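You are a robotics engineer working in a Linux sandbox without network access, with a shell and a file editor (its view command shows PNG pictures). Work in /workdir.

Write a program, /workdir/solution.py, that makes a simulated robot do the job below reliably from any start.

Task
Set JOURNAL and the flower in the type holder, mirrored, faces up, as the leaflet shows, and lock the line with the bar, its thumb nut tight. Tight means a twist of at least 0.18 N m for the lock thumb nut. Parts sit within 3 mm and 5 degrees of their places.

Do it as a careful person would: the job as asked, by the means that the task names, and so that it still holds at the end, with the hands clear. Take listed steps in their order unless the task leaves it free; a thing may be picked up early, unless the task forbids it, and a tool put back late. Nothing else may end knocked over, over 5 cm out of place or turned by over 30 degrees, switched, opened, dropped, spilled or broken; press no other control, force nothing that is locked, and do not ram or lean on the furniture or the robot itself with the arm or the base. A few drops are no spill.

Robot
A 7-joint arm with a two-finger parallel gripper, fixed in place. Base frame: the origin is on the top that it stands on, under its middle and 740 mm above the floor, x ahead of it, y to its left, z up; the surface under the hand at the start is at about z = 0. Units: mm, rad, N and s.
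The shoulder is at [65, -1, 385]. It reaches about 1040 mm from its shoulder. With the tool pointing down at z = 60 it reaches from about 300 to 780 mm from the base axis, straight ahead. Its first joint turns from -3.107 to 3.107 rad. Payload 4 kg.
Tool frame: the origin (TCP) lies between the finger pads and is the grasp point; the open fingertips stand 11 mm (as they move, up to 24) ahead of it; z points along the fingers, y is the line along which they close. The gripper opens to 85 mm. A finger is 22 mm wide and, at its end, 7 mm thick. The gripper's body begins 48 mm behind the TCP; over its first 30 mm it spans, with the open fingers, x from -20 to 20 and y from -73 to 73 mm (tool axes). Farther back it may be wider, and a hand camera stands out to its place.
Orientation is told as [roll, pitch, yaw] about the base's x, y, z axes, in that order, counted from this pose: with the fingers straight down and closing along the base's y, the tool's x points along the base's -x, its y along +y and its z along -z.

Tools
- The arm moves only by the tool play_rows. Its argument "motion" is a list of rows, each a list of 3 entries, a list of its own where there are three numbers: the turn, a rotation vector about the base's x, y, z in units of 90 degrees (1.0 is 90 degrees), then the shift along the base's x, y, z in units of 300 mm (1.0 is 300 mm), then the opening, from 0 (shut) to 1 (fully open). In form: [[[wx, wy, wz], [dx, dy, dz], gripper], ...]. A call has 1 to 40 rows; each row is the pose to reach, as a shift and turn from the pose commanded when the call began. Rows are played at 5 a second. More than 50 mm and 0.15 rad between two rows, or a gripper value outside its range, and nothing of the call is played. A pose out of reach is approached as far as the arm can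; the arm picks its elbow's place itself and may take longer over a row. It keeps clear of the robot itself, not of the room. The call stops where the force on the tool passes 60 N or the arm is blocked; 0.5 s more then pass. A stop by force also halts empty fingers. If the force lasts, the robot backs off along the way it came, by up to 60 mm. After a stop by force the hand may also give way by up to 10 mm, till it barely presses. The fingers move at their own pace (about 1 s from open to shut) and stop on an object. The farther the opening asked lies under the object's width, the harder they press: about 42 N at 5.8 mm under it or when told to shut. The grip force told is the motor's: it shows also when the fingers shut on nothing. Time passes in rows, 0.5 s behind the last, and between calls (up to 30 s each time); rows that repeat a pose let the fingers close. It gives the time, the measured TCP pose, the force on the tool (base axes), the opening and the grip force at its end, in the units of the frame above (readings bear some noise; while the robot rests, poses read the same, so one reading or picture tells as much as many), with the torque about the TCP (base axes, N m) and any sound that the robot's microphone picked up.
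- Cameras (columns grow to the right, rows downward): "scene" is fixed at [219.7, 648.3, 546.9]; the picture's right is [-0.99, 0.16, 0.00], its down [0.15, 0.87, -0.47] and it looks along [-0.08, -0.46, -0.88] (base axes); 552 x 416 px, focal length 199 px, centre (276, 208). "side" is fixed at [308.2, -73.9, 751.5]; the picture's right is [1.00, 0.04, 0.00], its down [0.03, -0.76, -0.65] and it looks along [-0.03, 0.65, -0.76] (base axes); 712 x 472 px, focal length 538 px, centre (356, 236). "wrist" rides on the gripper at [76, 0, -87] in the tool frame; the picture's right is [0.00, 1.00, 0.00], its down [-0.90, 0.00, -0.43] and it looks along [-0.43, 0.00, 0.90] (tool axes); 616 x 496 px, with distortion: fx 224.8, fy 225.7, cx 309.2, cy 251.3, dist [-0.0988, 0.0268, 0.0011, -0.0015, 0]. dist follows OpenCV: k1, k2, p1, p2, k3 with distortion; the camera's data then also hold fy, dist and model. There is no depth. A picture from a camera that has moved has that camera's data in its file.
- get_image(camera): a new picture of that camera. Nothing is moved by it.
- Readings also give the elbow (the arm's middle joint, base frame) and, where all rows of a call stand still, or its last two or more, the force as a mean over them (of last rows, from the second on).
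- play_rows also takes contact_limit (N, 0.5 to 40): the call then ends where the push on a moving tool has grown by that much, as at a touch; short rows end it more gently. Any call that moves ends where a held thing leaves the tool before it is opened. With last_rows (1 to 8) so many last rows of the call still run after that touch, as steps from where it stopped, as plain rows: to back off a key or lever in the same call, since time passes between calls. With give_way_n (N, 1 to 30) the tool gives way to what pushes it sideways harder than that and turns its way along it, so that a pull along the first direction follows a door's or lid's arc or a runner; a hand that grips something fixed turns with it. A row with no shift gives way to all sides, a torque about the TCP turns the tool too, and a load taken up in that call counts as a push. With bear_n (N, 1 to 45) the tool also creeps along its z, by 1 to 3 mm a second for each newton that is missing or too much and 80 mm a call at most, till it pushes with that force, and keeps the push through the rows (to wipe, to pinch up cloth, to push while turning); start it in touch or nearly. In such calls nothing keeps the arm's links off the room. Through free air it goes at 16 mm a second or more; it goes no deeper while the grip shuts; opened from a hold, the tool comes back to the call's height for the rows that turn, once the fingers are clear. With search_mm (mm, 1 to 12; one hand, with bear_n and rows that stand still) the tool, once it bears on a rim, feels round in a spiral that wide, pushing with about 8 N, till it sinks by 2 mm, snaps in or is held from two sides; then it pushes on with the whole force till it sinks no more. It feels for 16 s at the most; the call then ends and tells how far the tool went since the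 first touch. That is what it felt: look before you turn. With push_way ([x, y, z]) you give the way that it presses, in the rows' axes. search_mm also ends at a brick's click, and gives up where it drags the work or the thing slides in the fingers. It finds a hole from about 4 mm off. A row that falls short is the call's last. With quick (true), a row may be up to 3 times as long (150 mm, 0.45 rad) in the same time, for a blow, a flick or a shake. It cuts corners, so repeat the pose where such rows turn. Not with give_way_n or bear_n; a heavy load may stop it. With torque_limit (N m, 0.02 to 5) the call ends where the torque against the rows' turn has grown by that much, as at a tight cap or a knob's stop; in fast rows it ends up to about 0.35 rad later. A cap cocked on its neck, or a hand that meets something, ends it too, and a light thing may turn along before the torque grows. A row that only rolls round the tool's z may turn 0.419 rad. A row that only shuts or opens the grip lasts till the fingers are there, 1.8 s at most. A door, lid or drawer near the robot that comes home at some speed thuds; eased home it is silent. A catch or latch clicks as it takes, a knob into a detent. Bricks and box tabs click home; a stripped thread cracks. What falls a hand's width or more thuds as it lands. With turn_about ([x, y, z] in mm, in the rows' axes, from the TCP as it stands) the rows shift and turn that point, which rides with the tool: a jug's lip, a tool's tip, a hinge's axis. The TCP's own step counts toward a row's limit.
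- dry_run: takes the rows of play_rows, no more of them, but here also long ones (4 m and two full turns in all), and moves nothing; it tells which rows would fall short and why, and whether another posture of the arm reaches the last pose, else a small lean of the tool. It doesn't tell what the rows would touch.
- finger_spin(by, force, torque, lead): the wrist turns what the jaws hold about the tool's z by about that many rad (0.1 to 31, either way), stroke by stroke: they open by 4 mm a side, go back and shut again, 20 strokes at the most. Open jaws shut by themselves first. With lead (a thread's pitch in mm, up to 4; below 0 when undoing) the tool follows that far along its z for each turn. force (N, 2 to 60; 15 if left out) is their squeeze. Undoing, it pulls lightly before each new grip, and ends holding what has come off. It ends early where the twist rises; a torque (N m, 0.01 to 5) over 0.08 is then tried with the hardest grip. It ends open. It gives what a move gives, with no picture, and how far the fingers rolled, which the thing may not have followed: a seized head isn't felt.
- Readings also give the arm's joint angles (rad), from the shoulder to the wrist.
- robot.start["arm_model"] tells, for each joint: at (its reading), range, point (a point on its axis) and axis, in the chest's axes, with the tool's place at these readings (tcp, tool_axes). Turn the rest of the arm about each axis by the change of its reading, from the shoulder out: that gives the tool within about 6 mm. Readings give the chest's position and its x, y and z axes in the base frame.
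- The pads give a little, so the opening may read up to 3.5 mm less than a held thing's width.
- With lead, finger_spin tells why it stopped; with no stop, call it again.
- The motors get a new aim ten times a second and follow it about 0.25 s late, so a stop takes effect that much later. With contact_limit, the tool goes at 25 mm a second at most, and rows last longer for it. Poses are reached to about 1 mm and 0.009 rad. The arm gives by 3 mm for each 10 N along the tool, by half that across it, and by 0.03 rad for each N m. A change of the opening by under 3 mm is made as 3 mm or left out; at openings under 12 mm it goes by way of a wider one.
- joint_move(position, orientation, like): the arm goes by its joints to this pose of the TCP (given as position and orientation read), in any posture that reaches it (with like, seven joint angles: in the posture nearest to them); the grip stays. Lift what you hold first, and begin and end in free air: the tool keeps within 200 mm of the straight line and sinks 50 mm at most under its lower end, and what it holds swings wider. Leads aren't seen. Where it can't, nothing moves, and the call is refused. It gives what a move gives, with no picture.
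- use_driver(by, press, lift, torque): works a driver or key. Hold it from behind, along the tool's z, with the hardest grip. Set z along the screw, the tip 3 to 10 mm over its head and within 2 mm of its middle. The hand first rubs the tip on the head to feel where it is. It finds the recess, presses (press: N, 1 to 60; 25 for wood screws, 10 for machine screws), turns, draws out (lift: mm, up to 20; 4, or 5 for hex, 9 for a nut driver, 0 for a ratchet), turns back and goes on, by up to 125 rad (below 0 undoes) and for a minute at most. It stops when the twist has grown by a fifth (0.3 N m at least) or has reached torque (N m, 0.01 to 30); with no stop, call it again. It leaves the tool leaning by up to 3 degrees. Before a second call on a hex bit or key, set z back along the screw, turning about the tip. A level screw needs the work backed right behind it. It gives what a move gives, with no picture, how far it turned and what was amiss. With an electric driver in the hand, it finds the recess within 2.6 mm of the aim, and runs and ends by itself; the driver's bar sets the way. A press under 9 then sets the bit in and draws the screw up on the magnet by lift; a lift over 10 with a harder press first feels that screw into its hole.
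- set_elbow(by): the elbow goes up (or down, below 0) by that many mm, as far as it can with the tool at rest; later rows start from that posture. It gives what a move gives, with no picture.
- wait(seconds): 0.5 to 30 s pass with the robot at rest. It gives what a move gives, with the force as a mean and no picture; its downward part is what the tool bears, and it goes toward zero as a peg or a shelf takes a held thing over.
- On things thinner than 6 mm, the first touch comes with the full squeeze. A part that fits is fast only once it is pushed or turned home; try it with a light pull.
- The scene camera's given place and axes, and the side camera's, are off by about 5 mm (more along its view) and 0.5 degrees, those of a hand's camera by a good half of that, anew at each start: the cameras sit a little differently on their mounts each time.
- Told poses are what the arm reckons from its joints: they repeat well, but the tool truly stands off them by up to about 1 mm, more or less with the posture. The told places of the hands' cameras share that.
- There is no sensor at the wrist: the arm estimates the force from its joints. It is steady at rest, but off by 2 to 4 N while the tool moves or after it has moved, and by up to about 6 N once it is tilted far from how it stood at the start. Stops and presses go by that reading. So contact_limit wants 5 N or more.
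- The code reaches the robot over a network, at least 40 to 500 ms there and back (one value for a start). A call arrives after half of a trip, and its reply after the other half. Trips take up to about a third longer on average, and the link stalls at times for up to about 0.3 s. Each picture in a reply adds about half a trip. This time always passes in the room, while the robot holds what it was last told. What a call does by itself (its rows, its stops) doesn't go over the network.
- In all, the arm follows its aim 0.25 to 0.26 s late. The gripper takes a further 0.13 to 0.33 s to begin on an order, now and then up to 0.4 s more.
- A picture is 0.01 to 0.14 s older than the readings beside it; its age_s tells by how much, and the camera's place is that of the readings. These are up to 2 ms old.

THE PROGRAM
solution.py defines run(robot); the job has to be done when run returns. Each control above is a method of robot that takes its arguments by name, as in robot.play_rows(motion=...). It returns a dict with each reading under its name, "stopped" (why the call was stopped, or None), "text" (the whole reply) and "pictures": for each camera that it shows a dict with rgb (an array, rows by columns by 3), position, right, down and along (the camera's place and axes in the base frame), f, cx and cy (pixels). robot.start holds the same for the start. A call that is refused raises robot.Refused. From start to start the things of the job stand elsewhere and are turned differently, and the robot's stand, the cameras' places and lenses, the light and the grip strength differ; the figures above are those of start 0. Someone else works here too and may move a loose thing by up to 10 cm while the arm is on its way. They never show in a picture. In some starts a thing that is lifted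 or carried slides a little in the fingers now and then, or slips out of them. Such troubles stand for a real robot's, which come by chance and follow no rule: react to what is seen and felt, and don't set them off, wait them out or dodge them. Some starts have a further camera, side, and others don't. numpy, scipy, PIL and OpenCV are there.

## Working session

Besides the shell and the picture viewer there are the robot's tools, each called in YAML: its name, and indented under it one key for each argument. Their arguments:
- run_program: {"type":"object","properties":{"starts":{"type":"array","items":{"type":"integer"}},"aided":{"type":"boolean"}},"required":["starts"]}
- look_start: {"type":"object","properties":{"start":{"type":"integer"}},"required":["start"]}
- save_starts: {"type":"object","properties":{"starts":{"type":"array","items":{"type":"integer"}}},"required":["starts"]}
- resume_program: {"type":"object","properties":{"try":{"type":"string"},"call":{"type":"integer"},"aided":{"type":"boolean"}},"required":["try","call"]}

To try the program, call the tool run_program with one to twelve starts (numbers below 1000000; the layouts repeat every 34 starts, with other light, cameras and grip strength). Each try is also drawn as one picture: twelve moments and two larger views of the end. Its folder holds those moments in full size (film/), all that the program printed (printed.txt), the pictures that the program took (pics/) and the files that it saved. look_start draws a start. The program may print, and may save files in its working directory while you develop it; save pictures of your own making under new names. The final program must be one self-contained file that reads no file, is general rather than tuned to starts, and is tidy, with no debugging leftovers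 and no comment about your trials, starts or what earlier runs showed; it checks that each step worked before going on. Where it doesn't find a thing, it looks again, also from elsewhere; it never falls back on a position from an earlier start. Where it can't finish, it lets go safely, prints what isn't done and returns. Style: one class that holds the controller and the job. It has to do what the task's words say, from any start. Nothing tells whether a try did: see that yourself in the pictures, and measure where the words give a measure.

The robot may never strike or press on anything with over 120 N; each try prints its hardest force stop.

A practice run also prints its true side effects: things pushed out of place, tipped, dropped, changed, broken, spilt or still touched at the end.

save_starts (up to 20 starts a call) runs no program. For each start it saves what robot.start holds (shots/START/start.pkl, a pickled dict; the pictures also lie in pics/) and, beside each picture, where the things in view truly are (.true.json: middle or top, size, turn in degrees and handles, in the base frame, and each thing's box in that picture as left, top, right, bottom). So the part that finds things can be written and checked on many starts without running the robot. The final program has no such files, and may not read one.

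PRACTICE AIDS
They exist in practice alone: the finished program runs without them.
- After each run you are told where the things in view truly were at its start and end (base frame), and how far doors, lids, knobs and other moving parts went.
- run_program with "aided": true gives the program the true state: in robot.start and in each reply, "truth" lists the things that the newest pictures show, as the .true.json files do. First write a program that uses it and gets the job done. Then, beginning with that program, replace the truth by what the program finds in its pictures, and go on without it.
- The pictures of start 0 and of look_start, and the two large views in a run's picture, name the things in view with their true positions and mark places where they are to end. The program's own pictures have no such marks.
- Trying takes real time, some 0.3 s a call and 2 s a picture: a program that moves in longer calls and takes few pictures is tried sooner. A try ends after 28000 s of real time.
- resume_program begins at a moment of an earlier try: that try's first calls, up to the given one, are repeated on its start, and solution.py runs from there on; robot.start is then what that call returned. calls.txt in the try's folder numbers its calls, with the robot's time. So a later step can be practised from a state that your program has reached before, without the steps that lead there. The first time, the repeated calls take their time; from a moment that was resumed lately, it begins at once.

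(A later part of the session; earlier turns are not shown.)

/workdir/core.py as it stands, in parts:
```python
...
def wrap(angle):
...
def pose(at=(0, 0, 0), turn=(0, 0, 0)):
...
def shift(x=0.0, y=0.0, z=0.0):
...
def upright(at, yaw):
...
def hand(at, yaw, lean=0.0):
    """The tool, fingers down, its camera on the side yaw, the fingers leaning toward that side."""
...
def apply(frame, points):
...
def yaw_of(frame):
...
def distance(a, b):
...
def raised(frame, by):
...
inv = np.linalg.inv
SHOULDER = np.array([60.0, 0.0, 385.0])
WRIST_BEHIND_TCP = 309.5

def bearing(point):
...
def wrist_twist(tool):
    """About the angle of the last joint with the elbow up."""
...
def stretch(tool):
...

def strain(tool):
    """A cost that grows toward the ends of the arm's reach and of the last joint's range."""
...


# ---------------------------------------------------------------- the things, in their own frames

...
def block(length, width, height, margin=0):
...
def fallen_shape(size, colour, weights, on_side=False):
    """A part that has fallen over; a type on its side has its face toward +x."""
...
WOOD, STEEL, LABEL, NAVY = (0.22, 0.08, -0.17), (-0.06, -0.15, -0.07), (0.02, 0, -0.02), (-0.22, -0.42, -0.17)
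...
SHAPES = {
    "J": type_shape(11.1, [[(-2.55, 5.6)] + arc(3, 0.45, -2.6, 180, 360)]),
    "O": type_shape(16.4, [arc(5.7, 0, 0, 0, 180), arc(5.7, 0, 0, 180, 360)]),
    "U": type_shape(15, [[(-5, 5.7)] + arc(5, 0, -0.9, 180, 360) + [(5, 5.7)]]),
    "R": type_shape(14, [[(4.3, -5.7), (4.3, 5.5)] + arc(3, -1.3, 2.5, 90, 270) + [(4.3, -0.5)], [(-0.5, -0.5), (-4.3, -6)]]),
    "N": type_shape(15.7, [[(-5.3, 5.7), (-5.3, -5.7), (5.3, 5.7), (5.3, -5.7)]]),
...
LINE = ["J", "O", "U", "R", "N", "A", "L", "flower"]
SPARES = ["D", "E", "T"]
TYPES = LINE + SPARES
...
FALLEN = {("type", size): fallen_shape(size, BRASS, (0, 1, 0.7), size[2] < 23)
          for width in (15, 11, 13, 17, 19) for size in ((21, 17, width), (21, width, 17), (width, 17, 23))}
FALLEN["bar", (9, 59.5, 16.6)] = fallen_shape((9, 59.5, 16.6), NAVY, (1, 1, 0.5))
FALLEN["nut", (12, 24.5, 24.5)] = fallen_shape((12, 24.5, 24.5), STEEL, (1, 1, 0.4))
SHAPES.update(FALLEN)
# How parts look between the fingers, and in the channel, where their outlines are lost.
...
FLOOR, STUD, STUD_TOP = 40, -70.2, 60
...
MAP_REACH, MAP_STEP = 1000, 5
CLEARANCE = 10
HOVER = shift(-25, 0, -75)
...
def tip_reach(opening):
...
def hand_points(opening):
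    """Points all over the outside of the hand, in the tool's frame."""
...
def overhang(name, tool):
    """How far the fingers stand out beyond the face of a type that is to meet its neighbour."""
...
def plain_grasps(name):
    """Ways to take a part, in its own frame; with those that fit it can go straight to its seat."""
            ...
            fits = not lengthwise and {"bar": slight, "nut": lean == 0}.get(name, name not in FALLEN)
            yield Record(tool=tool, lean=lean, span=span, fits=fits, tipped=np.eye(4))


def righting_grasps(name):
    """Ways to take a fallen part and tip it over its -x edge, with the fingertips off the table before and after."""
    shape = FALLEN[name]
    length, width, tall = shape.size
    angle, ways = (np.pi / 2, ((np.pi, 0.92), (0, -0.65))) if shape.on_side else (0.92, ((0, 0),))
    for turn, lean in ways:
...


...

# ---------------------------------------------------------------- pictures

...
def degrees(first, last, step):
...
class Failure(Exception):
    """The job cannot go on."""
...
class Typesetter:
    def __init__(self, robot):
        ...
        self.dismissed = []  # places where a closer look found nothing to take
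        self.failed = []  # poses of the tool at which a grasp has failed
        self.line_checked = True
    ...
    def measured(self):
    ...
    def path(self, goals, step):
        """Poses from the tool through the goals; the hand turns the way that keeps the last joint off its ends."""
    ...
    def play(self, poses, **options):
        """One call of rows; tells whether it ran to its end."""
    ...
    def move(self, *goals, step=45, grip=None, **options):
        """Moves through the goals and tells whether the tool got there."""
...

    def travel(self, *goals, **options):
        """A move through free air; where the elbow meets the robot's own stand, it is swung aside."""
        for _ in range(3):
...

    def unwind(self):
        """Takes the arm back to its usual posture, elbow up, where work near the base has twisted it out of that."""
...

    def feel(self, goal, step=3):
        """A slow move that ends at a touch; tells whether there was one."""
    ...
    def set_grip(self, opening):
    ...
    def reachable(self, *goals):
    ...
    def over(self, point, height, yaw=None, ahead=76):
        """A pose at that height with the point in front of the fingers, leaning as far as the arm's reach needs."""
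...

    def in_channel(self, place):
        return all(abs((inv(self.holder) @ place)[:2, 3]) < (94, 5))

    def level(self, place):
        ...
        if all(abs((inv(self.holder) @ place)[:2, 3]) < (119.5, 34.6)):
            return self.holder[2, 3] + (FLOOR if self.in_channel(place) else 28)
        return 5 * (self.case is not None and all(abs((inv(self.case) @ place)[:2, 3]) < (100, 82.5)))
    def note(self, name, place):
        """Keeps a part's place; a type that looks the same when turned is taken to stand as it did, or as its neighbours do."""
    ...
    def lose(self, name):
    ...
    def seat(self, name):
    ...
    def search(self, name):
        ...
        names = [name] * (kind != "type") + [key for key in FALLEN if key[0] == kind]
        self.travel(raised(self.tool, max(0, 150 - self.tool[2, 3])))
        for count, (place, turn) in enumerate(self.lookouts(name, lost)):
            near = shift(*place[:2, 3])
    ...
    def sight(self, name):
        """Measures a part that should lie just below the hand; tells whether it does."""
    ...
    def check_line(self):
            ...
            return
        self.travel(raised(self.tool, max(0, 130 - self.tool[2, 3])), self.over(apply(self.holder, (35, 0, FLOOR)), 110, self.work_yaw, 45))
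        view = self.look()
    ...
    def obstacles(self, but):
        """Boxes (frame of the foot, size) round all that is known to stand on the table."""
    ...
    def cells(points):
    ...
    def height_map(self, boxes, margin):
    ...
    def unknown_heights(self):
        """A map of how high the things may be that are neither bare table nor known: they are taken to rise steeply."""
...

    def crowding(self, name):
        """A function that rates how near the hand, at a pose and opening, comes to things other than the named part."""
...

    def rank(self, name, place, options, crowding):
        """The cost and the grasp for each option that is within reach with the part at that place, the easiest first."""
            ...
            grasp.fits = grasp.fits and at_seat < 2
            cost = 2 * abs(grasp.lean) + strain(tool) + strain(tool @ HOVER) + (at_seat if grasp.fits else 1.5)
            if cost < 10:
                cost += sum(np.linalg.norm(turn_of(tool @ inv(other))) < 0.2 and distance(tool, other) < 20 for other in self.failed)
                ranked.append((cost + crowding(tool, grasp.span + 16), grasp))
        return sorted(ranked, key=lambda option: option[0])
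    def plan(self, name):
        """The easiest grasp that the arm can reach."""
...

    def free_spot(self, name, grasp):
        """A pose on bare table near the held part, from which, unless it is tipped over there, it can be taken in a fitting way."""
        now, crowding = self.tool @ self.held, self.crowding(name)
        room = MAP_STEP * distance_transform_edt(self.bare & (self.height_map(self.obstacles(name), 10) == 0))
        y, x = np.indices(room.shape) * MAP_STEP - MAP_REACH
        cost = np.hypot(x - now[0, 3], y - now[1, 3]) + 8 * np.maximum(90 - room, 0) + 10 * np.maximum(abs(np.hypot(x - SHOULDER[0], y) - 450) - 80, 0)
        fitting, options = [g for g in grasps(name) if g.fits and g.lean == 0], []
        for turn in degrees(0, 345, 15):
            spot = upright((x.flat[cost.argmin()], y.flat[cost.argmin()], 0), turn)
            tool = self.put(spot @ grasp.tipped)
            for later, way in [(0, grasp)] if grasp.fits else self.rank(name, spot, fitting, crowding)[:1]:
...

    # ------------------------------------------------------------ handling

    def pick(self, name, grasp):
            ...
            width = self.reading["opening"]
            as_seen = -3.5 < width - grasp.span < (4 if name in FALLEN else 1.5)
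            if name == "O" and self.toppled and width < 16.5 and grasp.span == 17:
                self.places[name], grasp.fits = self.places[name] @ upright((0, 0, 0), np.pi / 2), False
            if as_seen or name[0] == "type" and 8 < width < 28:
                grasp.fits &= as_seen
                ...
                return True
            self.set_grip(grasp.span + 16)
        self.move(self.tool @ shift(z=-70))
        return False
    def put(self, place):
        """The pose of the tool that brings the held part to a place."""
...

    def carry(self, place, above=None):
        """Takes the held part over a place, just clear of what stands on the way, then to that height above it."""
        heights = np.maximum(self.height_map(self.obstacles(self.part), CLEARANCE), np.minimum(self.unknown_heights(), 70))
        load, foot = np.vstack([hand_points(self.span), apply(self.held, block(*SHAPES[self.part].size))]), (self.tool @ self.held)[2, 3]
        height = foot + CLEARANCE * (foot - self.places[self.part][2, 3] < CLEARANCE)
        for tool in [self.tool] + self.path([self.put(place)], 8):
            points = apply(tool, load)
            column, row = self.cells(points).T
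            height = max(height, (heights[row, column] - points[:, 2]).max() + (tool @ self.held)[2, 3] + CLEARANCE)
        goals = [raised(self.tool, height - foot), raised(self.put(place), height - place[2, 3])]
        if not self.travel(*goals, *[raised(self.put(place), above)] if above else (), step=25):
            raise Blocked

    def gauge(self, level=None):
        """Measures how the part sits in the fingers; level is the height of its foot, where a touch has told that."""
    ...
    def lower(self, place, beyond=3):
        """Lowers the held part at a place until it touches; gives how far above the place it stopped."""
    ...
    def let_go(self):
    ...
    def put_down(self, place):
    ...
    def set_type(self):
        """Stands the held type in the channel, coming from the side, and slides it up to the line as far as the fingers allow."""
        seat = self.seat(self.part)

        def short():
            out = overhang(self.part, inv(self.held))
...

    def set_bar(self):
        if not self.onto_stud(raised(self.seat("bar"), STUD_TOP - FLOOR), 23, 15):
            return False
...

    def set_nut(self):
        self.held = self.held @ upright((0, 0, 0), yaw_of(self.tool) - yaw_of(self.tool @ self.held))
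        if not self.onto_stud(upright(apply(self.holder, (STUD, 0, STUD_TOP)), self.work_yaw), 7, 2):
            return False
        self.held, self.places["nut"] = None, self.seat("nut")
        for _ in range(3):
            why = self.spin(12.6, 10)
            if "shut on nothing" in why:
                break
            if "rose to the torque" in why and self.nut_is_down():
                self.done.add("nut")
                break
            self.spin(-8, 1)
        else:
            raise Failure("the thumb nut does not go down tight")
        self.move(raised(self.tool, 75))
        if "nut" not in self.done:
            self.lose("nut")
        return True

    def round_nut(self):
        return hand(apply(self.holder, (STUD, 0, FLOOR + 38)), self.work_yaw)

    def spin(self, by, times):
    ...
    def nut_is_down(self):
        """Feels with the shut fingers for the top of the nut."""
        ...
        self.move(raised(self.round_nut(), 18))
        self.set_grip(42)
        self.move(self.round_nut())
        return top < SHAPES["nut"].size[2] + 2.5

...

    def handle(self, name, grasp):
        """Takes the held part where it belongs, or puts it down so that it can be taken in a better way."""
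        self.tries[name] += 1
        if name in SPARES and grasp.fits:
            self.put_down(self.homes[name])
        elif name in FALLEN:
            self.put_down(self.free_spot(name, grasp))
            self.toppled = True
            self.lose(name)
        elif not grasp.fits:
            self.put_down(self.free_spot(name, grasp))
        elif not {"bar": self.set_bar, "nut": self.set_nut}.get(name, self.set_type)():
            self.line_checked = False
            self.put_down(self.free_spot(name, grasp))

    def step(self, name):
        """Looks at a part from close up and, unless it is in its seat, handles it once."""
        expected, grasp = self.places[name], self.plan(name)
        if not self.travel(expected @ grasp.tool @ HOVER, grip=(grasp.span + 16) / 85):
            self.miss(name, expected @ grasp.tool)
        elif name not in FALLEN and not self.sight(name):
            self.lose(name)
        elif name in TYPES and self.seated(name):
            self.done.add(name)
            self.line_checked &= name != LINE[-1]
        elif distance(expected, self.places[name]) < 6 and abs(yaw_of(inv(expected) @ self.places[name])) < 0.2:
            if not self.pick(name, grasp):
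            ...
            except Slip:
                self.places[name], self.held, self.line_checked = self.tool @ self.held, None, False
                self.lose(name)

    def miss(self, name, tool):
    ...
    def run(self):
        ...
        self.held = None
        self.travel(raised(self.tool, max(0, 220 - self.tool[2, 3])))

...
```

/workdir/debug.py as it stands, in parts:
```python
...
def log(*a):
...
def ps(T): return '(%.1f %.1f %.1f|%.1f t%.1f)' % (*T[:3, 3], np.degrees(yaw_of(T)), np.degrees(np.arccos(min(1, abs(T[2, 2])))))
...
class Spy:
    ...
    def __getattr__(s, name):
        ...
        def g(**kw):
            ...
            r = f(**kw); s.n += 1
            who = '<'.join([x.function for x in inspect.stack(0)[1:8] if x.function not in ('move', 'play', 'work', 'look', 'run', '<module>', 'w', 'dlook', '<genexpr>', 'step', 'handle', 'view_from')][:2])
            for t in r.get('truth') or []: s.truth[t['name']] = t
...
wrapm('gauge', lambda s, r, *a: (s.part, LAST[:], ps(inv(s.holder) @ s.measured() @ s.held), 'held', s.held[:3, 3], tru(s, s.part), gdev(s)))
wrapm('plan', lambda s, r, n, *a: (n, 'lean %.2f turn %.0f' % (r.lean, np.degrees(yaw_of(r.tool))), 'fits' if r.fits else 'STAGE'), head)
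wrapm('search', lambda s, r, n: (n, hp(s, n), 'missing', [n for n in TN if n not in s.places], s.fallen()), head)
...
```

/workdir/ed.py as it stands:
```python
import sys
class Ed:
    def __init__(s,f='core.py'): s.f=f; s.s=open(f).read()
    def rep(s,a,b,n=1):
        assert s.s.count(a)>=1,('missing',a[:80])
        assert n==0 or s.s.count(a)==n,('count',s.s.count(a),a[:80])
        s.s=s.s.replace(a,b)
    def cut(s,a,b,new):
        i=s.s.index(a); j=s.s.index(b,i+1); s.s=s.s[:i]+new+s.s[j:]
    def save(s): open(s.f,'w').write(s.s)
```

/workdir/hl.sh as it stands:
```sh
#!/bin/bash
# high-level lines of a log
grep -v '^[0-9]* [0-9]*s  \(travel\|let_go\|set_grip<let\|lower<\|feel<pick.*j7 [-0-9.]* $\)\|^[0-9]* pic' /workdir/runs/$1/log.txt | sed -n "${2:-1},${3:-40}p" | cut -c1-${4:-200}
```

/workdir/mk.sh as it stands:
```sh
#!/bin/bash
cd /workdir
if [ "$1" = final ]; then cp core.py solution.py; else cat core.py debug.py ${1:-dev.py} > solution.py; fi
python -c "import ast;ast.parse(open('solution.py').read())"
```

View /workdir/v/nut.png

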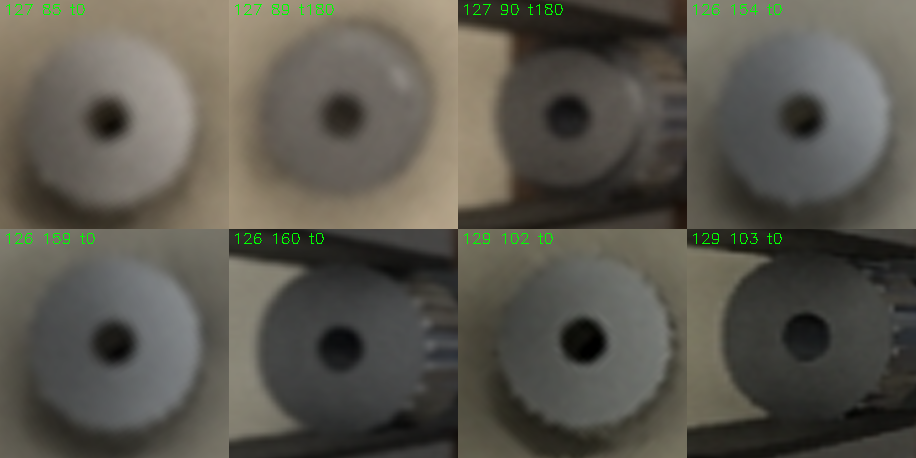

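```bash
cd /workdir && python - <<'E'
from ed import Ed
e=Ed()
e.cut('def strain(tool):','# ---------------------------------------------------------------- the things','''def wrist_bend(tool):
    """About the angle between the forearm and the tool with the elbow up."""
    wrist, far = apply(tool, (0, 0, -WRIST_BEHIND_TCP)), stretch(tool)
    rise = np.arcsin((wrist - SHOULDER)[2] / far) - np.arccos(np.clip((far ** 2 + FOREARM ** 2 - UPPER_ARM ** 2) / (2 * far * FOREARM), -1, 1))
    return np.arccos(tool[:3, 2] @ (np.cos(rise) * np.cos(bearing(wrist)), np.cos(rise) * np.sin(bearing(wrist)), np.sin(rise)))


def strain(tool):
    """A cost that grows toward the ends of the arm's reach, with room to lift, and of the last joints' ranges."""
    twist, bend, far = abs(wrist_twist(tool)), wrist_bend(tool), stretch(tool)
    near = min(far, stretch(raised(tool, 80)))
    return 0.04 * twist ** 2 + 0.05 * max(0, far - 712, 280 - near) + 3 * max(0, bend - 1.6) + 10 * (twist > 2.75 or near < 250 or far > 730)


''')
e.rep('WRIST_BEHIND_TCP = 309.5','UPPER_ARM, FOREARM, WRIST_BEHIND_TCP = 420.8, 314.5, 309.5')
e.rep('''FALLEN["nut", (12, 24.5, 24.5)] = fallen_shape((12, 24.5, 24.5), STEEL, (1, 1, 0.4))
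''','''ASKEW, NUT_ON_RIM, NUT_OVERTURNED = ("type", (17, 17, 23)), ("nut", (12, 24.5, 24.5)), ("overturned nut", (24.5, 24.5, 12))
FALLEN.update({name: fallen_shape(name[1], STEEL, (1, 1, 0.4), name == NUT_OVERTURNED) for name in (NUT_ON_RIM, NUT_OVERTURNED)})
''')
e.rep('''            yield Record(tool=tool, lean=lean, span=span, fits=fits, tipped=np.eye(4))
''','''            yield Record(tool=tool, cost=2 * abs(lean), span=span, opening=span + 16, fits=fits, rough=False, tipped=np.eye(4))


def rough_grasps(name):
    """Ways to get any hold of a part that lies against something, so as to put it down in the open."""
    length, width, tall = SHAPES[name].size
    for turn, side, height in product(degrees(0, 345, 15), (0, 7, -7), (3, 11.5)):
        span = length * abs(np.sin(turn)) + width * abs(np.cos(turn))
        if height < tall - 1 and span < 30:
            tool = hand((0, 0, height), turn) @ shift(side, 0, -tip_reach(span))
            cost = 1.2 + 0.05 * abs(side) + 0.5 * abs(np.sin(2 * turn)) + 2 / (tall - height)
            yield Record(tool=tool, cost=cost, span=span, opening=span + 22, fits=False, rough=True, tipped=np.eye(4))
''')
e.cut('    angle, ways = (np.pi / 2','# ---------------------------------------------------------------- pictures','''    angle, ways = (np.pi / 2, [(np.pi, 0.92, 0), (0, -0.65, 0)]) if shape.on_side else (0.92, [(0, 0, 0)])
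    if name == NUT_OVERTURNED:
        ways = [(np.pi, 1.05, spin) for spin in degrees(0, 330, 30)]
    for turn, lean, spin in ways:
        z = 2.5 + 11 * np.sin(abs(lean)) if lean else tall / 2 - 4
        x = (2.5 + 11 * np.sin(angle - abs(lean)) - z * np.cos(angle)) / np.sin(angle) - length / 2
        spun = upright((0, 0, 0), spin)
        yield Record(tool=spun @ hand((x, 0, z), turn, lean) @ shift(z=-tip_reach(width)), cost=0, span=width, opening=width + 16,
                     fits=True, rough=False, tipped=pose((-length / 2, 0, 0), (0, -angle, 0)) @ shift(length / 2) @ inv(spun))


def grasps(name):
    return [*plain_grasps(name), *rough_grasps(name), *(righting_grasps(name) if name in FALLEN else ())]


''')
e.rep('''    def travel(self, *goals, **options):
        """A move through free air;''','''    def go(self, *goals, **options):
        """A move through free air;''')
e.cut('    def unwind(self):','    def feel(self','''    def travel(self, goal, **options):
        """Takes the empty hand to a pose, over whatever stands on the way."""
        lift = 0
        if self.holder is not None:
            needed, load = self.headroom(None, 280), hand_points(85 * self.grip)
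            lift = max(needed(tool, load) for tool in self.path([goal], 10))
        while lift > 0 and not all(255 < stretch(p) < 728 and p[2, 3] < 300 for p in (raised(self.tool, lift), raised(goal, lift))):
            lift -= 10
        return self.go(*[raised(self.tool, lift), raised(goal, lift)] * int(lift > 0), goal, **options)

    def unwind(self):
        """Takes the arm back to its usual posture, elbow up, where leaning or work near the base has twisted it out of that."""
        def twisted():
            return abs(wrap(self.reading["joint angles"][6] - wrist_twist(self.tool))) > 1.2

        side = bearing(self.holder[:3, 3])
        at = apply(upright(SHOULDER * [1, 1, 0], side), (340, 0, 320))
        if twisted():
            self.travel(hand(at, side + wrist_twist(self.tool)))
        if twisted() and self.tool[2, 3] > 300:
            with suppress(self.robot.Refused):
                self.reading = self.robot.joint_move(position=list(at), orientation=[0, 0, wrap(side + np.pi)], like=[side, 0, 0, 2, 0, 1, 0])
                self.tool = self.measured()

''')
e.rep('''            return self.holder[2, 3] + (FLOOR if self.in_channel(place) else 28)''','''            return self.holder[2, 3] + (FLOOR if self.in_channel(place, 14) else 28)''')
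e.rep('''    def in_channel(self, place):
        return all(abs((inv(self.holder) @ place)[:2, 3]) < (94, 5))''','''    def in_channel(self, place, within=5):
        return all(abs((inv(self.holder) @ place)[:2, 3]) < (94, within))''')
e.rep('''        self.travel(raised(self.tool, max(0, 150 - self.tool[2, 3])))
''','')
e.rep('''        self.travel(raised(self.tool, max(0, 130 - self.tool[2, 3])), self.over(''','''        self.travel(self.over(''')
e.cut('    def crowding(self','    def rank(self','''    def headroom(self, but, highest):
        """A function that tells by how much a pose has to be raised to keep some points of the tool clear of other things."""
        heights = np.maximum(self.height_map(self.obstacles(but), CLEARANCE), np.minimum(self.unknown_heights(), highest))

        def needed(tool, load):
            points = apply(tool, load)
            column, row = self.cells(points).T
            return (heights[row, column] - points[:, 2]).max() + CLEARANCE

        return needed

    def crowding(self, name):
        """A function that rates how near the hand, at a pose and some openings, comes to things other than the named part."""
        boxes, heights = [(inv(frame), np.multiply(size, (0.5, 0.5, 1))) for frame, size in self.obstacles(name)], self.unknown_heights()

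        def rate(tool, *openings):
            points = apply(tool, np.vstack([hand_points(opening) for opening in openings]))
            gaps = np.array([np.linalg.norm(np.maximum(abs(apply(frame, points)) - half, 0), axis=1).min() for frame, half in boxes])
            column, row = self.cells(points).T
            return (0.04 * np.maximum(6 - gaps, 0) ** 2 + 5 * (gaps < 0.3)).sum() + 0.04 * max(0, (heights[row, column] - points[:, 2]).max())

        return rate

''')
e.rep("cost = 2 * abs(grasp.lean) + strain","cost = grasp.cost + strain")
e.rep("crowding(tool, grasp.span + 16), grasp))","crowding(tool, grasp.span, grasp.opening), grasp))")
e.rep("if g.fits and g.lean == 0]","if g.fits and g.cost == 0]")
e.rep('''            if as_seen or name[0] == "type" and 8 < width < 28:''','''            if as_seen or (grasp.rough or name in FALLEN) and 8 < width < 28:''')
e.rep('''            as_seen = -3.5 < width - grasp.span < (4 if name in FALLEN else 1.5)''','''            as_seen = -3.5 < width - grasp.span < (4 if name in FALLEN else 1.5) and not grasp.rough''')
e.rep("            self.set_grip(grasp.span + 16)\n","            self.set_grip(grasp.opening)\n")
e.rep("grip=(grasp.span + 16) / 85","grip=grasp.opening / 85")
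e.cut('    def carry(self','    def gauge(self','''    def carry(self, place, above=None):
        """Takes the held part over a place, just clear of what stands on the way, then to that height above it."""
        needed, foot = self.headroom(self.part, 70), (self.tool @ self.held)[2, 3]
        load = np.vstack([hand_points(self.span), apply(self.held, block(*SHAPES[self.part].size))])
        height = max(needed(tool, load) + (tool @ self.held)[2, 3] for tool in [self.tool] + self.path([self.put(place)], 8))
        height = max(height, foot, self.places[self.part][2, 3] + CLEARANCE)
        goals = [raised(self.tool, height - foot), raised(self.put(place), height - place[2, 3])]
        if not self.go(*goals, *[raised(self.put(place), above)] if above else (), step=25):
            raise Blocked

''')
e.cut('''        seat = self.seat(self.part)

        def short():''','    def set_bar','''        seat, off = self.seat(self.part), inv(self.holder) @ self.places[self.part]
        if not self.in_channel(self.places[self.part]) or abs(yaw_of(off)) > 0.2 or off[0, 3] < STUD or off[2, 3] > FLOOR + 3:
            self.carry(seat @ shift(-20, 60 * np.sign(off[1, 3] - 55)))
            self.carry(seat @ shift(-20))
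            for side in (0, 1.5, -1.5):
                self.move(raised(self.put(seat @ shift(-20, side)), 17))
                if self.lower(seat @ shift(-20, side)) < 7:
                    break
            else:
                return False
        self.gauge(seat[2, 3])
        out = overhang(self.part, inv(self.held))
        self.feel(raised(self.put(seat @ shift(-(out + 0.7) * (out > 0.2 and self.part != LINE[0]))), 0.4), 3)
        self.let_go()
        return True

    def onto_stud(self, place, depth, enough):
        """Lowers the held part from the place where its hole meets the tip of the stud; gives how far it sank."""
        self.carry(place, 8)
        self.gauge()
        for attempt in range(3):
            self.move(raised(self.put(place), 5))
            sunk = -self.lower(place, depth)
            if sunk < enough and attempt > 0:
                self.play([self.tool] * 3, bear_n=8, search_mm=4)
                self.tool = self.measured()
                sunk = place[2, 3] - (self.tool @ self.held)[2, 3]
            if sunk > enough:
                break
            self.gauge(place[2, 3])
        return sunk

''')
e.rep('''        if not self.onto_stud(raised(self.seat("bar"), STUD_TOP - FLOOR), 23, 15):''','''        if self.onto_stud(raised(self.seat("bar"), STUD_TOP - FLOOR), 23, 14) < 14:''')
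e.cut('    def set_nut(self):','    def round_nut','''    def set_nut(self):
        """Screws the held nut down. Its thread takes the stud a few mm in; if it slides on further, it is upside down."""
        self.held = self.held @ upright((0, 0, 0), yaw_of(self.tool) - yaw_of(self.tool @ self.held))
        sunk = self.onto_stud(upright(apply(self.holder, (STUD, 0, STUD_TOP)), self.work_yaw), 12, 2)
        if sunk > 8:
            self.part, self.places[NUT_OVERTURNED] = NUT_OVERTURNED, self.places.pop("nut")
        if not 2 < sunk <= 8:
            return False
        self.held, self.places["nut"] = None, self.seat("nut")
        for _ in range(3):
            why = self.spin(12.6, 10)
            if "shut on nothing" in why:
                self.move(raised(self.tool, 75))
                self.lose("nut")
                return True
            if "rose to the torque" in why and self.nut_is_down():
                self.done.add("nut")
                return True
            self.move(self.round_nut())
            self.spin(-8, 1)
        raise Failure("the thumb nut does not go down tight")

''')
e.rep('''        self.set_grip(42)
        self.move(self.round_nut())
''','''        self.set_grip(42)
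''')
e.cut('    def handle(self','    def step(self','''    def handle(self, name, grasp):
        """Takes the held part where it belongs, or puts it down so that it can be taken in a better way."""
        self.tries[name] += 1
        if name in FALLEN:
            place = self.free_spot(grasp.tipped)
            self.put_down(place)
            self.toppled = True
            self.lose(name)
            if name == NUT_OVERTURNED and grasp.fits:
                self.note(NUT_ON_RIM, upright((*apply(place, (0, 0, 6))[:2], 0), np.arctan2(-place[1, 2], -place[0, 2])))
        elif not grasp.fits:
            self.put_down(self.free_spot())
        elif name in SPARES:
            self.put_down(self.homes[name])
        elif not {"bar": self.set_bar, "nut": self.set_nut}.get(name, self.set_type)():
            self.line_checked = False
            self.put_down(self.free_spot())

''')
e.rep("place = self.free_spot(grasp.tipped)","place = self.free_spot(grasp.tipped if grasp.fits else None)")
e.cut('    def free_spot(self','        room = MAP_STEP','''    def free_spot(self, tipped=None):
        """A pose on bare table near the held part, in which it is tipped over, or from which it can be taken in a fitting way."""
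        name, now, crowding = self.part, self.tool @ self.held, self.crowding(self.part)
''')
e.cut('            tool = self.put(spot @ grasp.tipped)','    # ------------------------------------------------------------ handling','''            if tipped is not None:
                options.append((0, spot @ tipped, []))
            else:
                options += [(later, spot, [spot @ way.tool]) for later, way in self.rank(name, spot, fitting, crowding)[:1]]
        options.sort(key=lambda option: option[0] + strain(self.put(option[1])) + crowding(self.put(option[1]), self.span + 10))
        if not options:
            raise Blocked
        return next((spot for _, spot, later in options if self.reachable(self.put(spot), *later)), options[0][1])

''')
e.rep('''        elif name not in FALLEN and not self.sight(name):
            self.lose(name)
''','''        elif name not in FALLEN and not self.sight(name):
            self.lose(name)
            if name in TYPES and any(distance(expected, other) < 15 for other in self.doubted[-2:]):
                self.places[ASKEW] = expected
            self.doubted.append(expected)
''')
e.rep('''                self.places[name], self.held, self.line_checked = self.tool @ self.held, None, False
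                self.lose(name)
''','''                self.places[self.part], self.held, self.line_checked = self.tool @ self.held, None, False
                self.lose(self.part)
''')
e.rep('''        self.failed = []''','''        self.doubted = []  # places where a close look did not show the part that was expected
        self.failed = []''')
e.rep('''        self.travel(raised(self.tool, max(0, 220 - self.tool[2, 3])))''','''        self.go(self.over((*self.tool[:2, 3], 220), 0, yaw_of(self.tool), 0))''')
e.save()
d=Ed('debug.py')
d.rep("'lean %.2f turn %.0f' % (r.lean, np.degrees(yaw_of(r.tool))), 'fits' if r.fits else 'STAGE'","ps(r.tool), 'fits' if r.fits else 'ROUGH' if r.rough else 'STAGE'")
d.rep("('move', 'play',","('move', 'play', 'go', 'fgo',")
d.save()
E
sed -i 's/travel|let_go/XX/' hl.sh
cat > dev_drops.py <<'E'

# ======== fake drops
LIMIT = 1100
_go = Typesetter.go
def fgo(self, *goals, **o):
    if not hasattr(self, 'rng'): self.rng = np.random.default_rng(int(abs(self.robot.start['position'][0]) * 10) + SEED); self.dropped = Counter()
    r = self.rng
    if self.held is not None and self.part in DROPS and self.dropped[self.part] < TIMES:
        poses = self.path(goals, 4)
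        ok = [k for k, p in enumerate(poses) if abs((inv(self.holder) @ p @ self.held)[1, 3]) < NEAR]
        if ok and r.random() < CHANCE and (NEAR > 100 or self.in_channel(goals[-1] @ self.held)):
            self.dropped[self.part] += 1
            k = int(r.choice(ok))
            self.move(*poses[k % 6:k + 1:6])
            c = (self.tool @ self.held)[:3, 3] + [0, 0, 10]
            turn = (self.tool @ self.held)[:3, :3] @ (r.normal(size=3) * [TILT, TILT, 0.1])
            self.move(shift(*c) @ pose((0, 0, 4), turn) @ shift(*-c) @ self.tool)
            log('FAKE drop', self.part, ps(inv(self.holder) @ self.tool @ self.held))
            self.move(self.tool, grip=0.45); self.move(self.tool @ shift(z=-15))
            raise Slip
    return _go(self, *goals, **o)
Typesetter.go = fgo
_todo = Typesetter.todo
Typesetter.todo = lambda self: [n for n in _todo(self) if n in SPARES or n in ONLY]
E
cat > dev.py <<'E'
# test: treat the nut as overturned at first, so that it is turned over twice
_t = Typesetter.todo
Typesetter.todo = lambda self: [n for n in _t(self) if n in ('bar', 'nut')]
_s = Typesetter.step
def st(self, name):
    if name == 'nut' and not hasattr(self, 'once'):
        self.once = True; self.travel(self.places['nut'] @ self.plan('nut').tool @ HOVER, grip=0.5); self.sight('nut')
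        self.places[NUT_OVERTURNED] = self.places.pop('nut'); return
    _s(self, name)
Typesetter.step = st
E
./mk.sh; python -c "
import core"
```

```text
(no output)
```

run_program:
  starts: [8,127]
  aided: true

```text
start 8: the program ran to its end; ended at 225 s after 207 calls; force stops 0; side effects: none; picture: runs/022_start8/film.png
truly, at the start (base frame, mm): letter j type middle [748.0, 303.0, 17.0], turned -15.0 degrees; letter o type middle [691.0, 269.0, 17.0], turned -15.0 degrees; letter u type middle [634.0, 234.0, 17.0], turned -15.0 degrees; letter r type middle [736.0, 256.0, 17.0], turned -15.0 degrees; letter n type middle [647.0, 281.0, 17.0], turned -15.0 degrees; letter a type middle [615.0, 339.0, 17.0], turned -15.0 degrees; letter l type middle [603.0, 293.0, 17.0], turned -15.0 degrees; flower type middle [679.0, 222.0, 17.0], turned -15.0 degrees; lock bar middle [419.0, 329.0, 5.0], turned -170.0 degrees; lock thumb nut middle [346.0, 36.0, 6.0], turned -93.0 degrees; leaflet middle [390.0, 531.0, 133.0], turned -4.0 degrees; foil proof board middle [40.0, 436.0, 2.0], turned 6.0 degrees
truly, at the end (base frame, mm): letter j type middle [748.0, 303.0, 17.0], turned -15.0 degrees; letter o type middle [691.0, 269.0, 17.0], turned -15.0 degrees; letter u type middle [634.0, 234.0, 17.0], turned -15.0 degrees; letter r type middle [736.0, 256.0, 17.0], turned -15.0 degrees; letter n type middle [647.0, 281.0, 17.0], turned -15.0 degrees; letter a type middle [615.0, 339.0, 17.0], turned -15.0 degrees; letter l type middle [603.0, 293.0, 17.0], turned -15.0 degrees; flower type middle [679.0, 222.0, 17.0], turned -15.0 degrees; lock bar middle [334.0, 206.0, 45.0], turned 0.0 degrees; lock thumb nut middle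 [466.0, 35.0, 12.0], turned -30.0 degrees; letter t type middle [590.0, 247.0, 17.0], turned -15.0 degrees; type case middle [669.0, 275.0, 6.0], turned -15.0 degrees; letter e type middle [704.0, 315.0, 17.0], turned -15.0 degrees; letter d type middle [660.0, 327.0, 17.0], turned -15.0 degrees
Stopped: the nut was not found.
Not in place: nut.

start 127: the program ran to its end; ended at 303 s after 264 calls; force stops 0; side effects: none; picture: runs/022_start127/film.png
truly, at the start (base frame, mm): letter j type middle [798.0, 253.0, 17.0], turned 17.0 degrees; letter o type middle [768.0, 194.0, 17.0], turned 17.0 degrees; letter u type middle [739.0, 134.0, 17.0], turned 17.0 degrees; letter r type middle [812.0, 207.0, 17.0], turned 17.0 degrees; letter n type middle [724.0, 180.0, 17.0], turned 17.0 degrees; letter a type middle [666.0, 213.0, 17.0], turned 17.0 degrees; letter l type middle [680.0, 167.0, 17.0], turned 17.0 degrees; flower type middle [782.0, 148.0, 17.0], turned 17.0 degrees; lock bar middle [262.0, 247.0, 5.0], turned 163.0 degrees; lock thumb nut middle [241.0, 343.0, 6.0], turned -164.0 degrees; leaflet middle [502.0, 442.0, 133.0], turned -6.0 degrees; letter d type middle [710.0, 226.0, 17.0], turned 17.0 degrees; letter e type middle [754.0, 240.0, 17.0], turned 17.0 degrees; letter t type middle [695.0, 121.0, 17.0], turned 17.0 degrees; type case middle [746.0, 187.0, 6.0], turned 17.0 degrees
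truly, at the end (base frame, mm): letter j type middle [798.0, 253.0, 17.0], turned 17.0 degrees; letter o type middle [768.0, 194.0, 17.0], turned 17.0 degrees; letter u type middle [739.0, 134.0, 17.0], turned 17.0 degrees; letter r type middle [812.0, 207.0, 17.0], turned 17.0 degrees; letter n type middle [724.0, 180.0, 17.0], turned 17.0 degrees; letter a type middle [666.0, 213.0, 17.0], turned 17.0 degrees; letter l type middle [680.0, 167.0, 17.0], turned 17.0 degrees; flower type middle [782.0, 148.0, 17.0], turned 17.0 degrees; lock bar middle [384.0, 206.0, 45.0], turned 0.0 degrees; lock thumb nut middle [296.0, 310.0, 12.0], turned 165.0 degrees; leaflet middle [510.0, 479.0, 133.0], turned -14.0 degrees; letter d type middle [710.0, 226.0, 17.0], turned 17.0 degrees; letter e type middle [754.0, 240.0, 17.0], turned 17.0 degrees; letter t type middle [695.0, 121.0, 17.0], turned 17.0 degrees; type case middle [746.0, 187.0, 6.0], turned 17.0 degrees; foil proof board middle [90.0, 436.0, 2.0], turned 6.0 degrees
Stopped: the nut was not found.
Not in place: nut.
```

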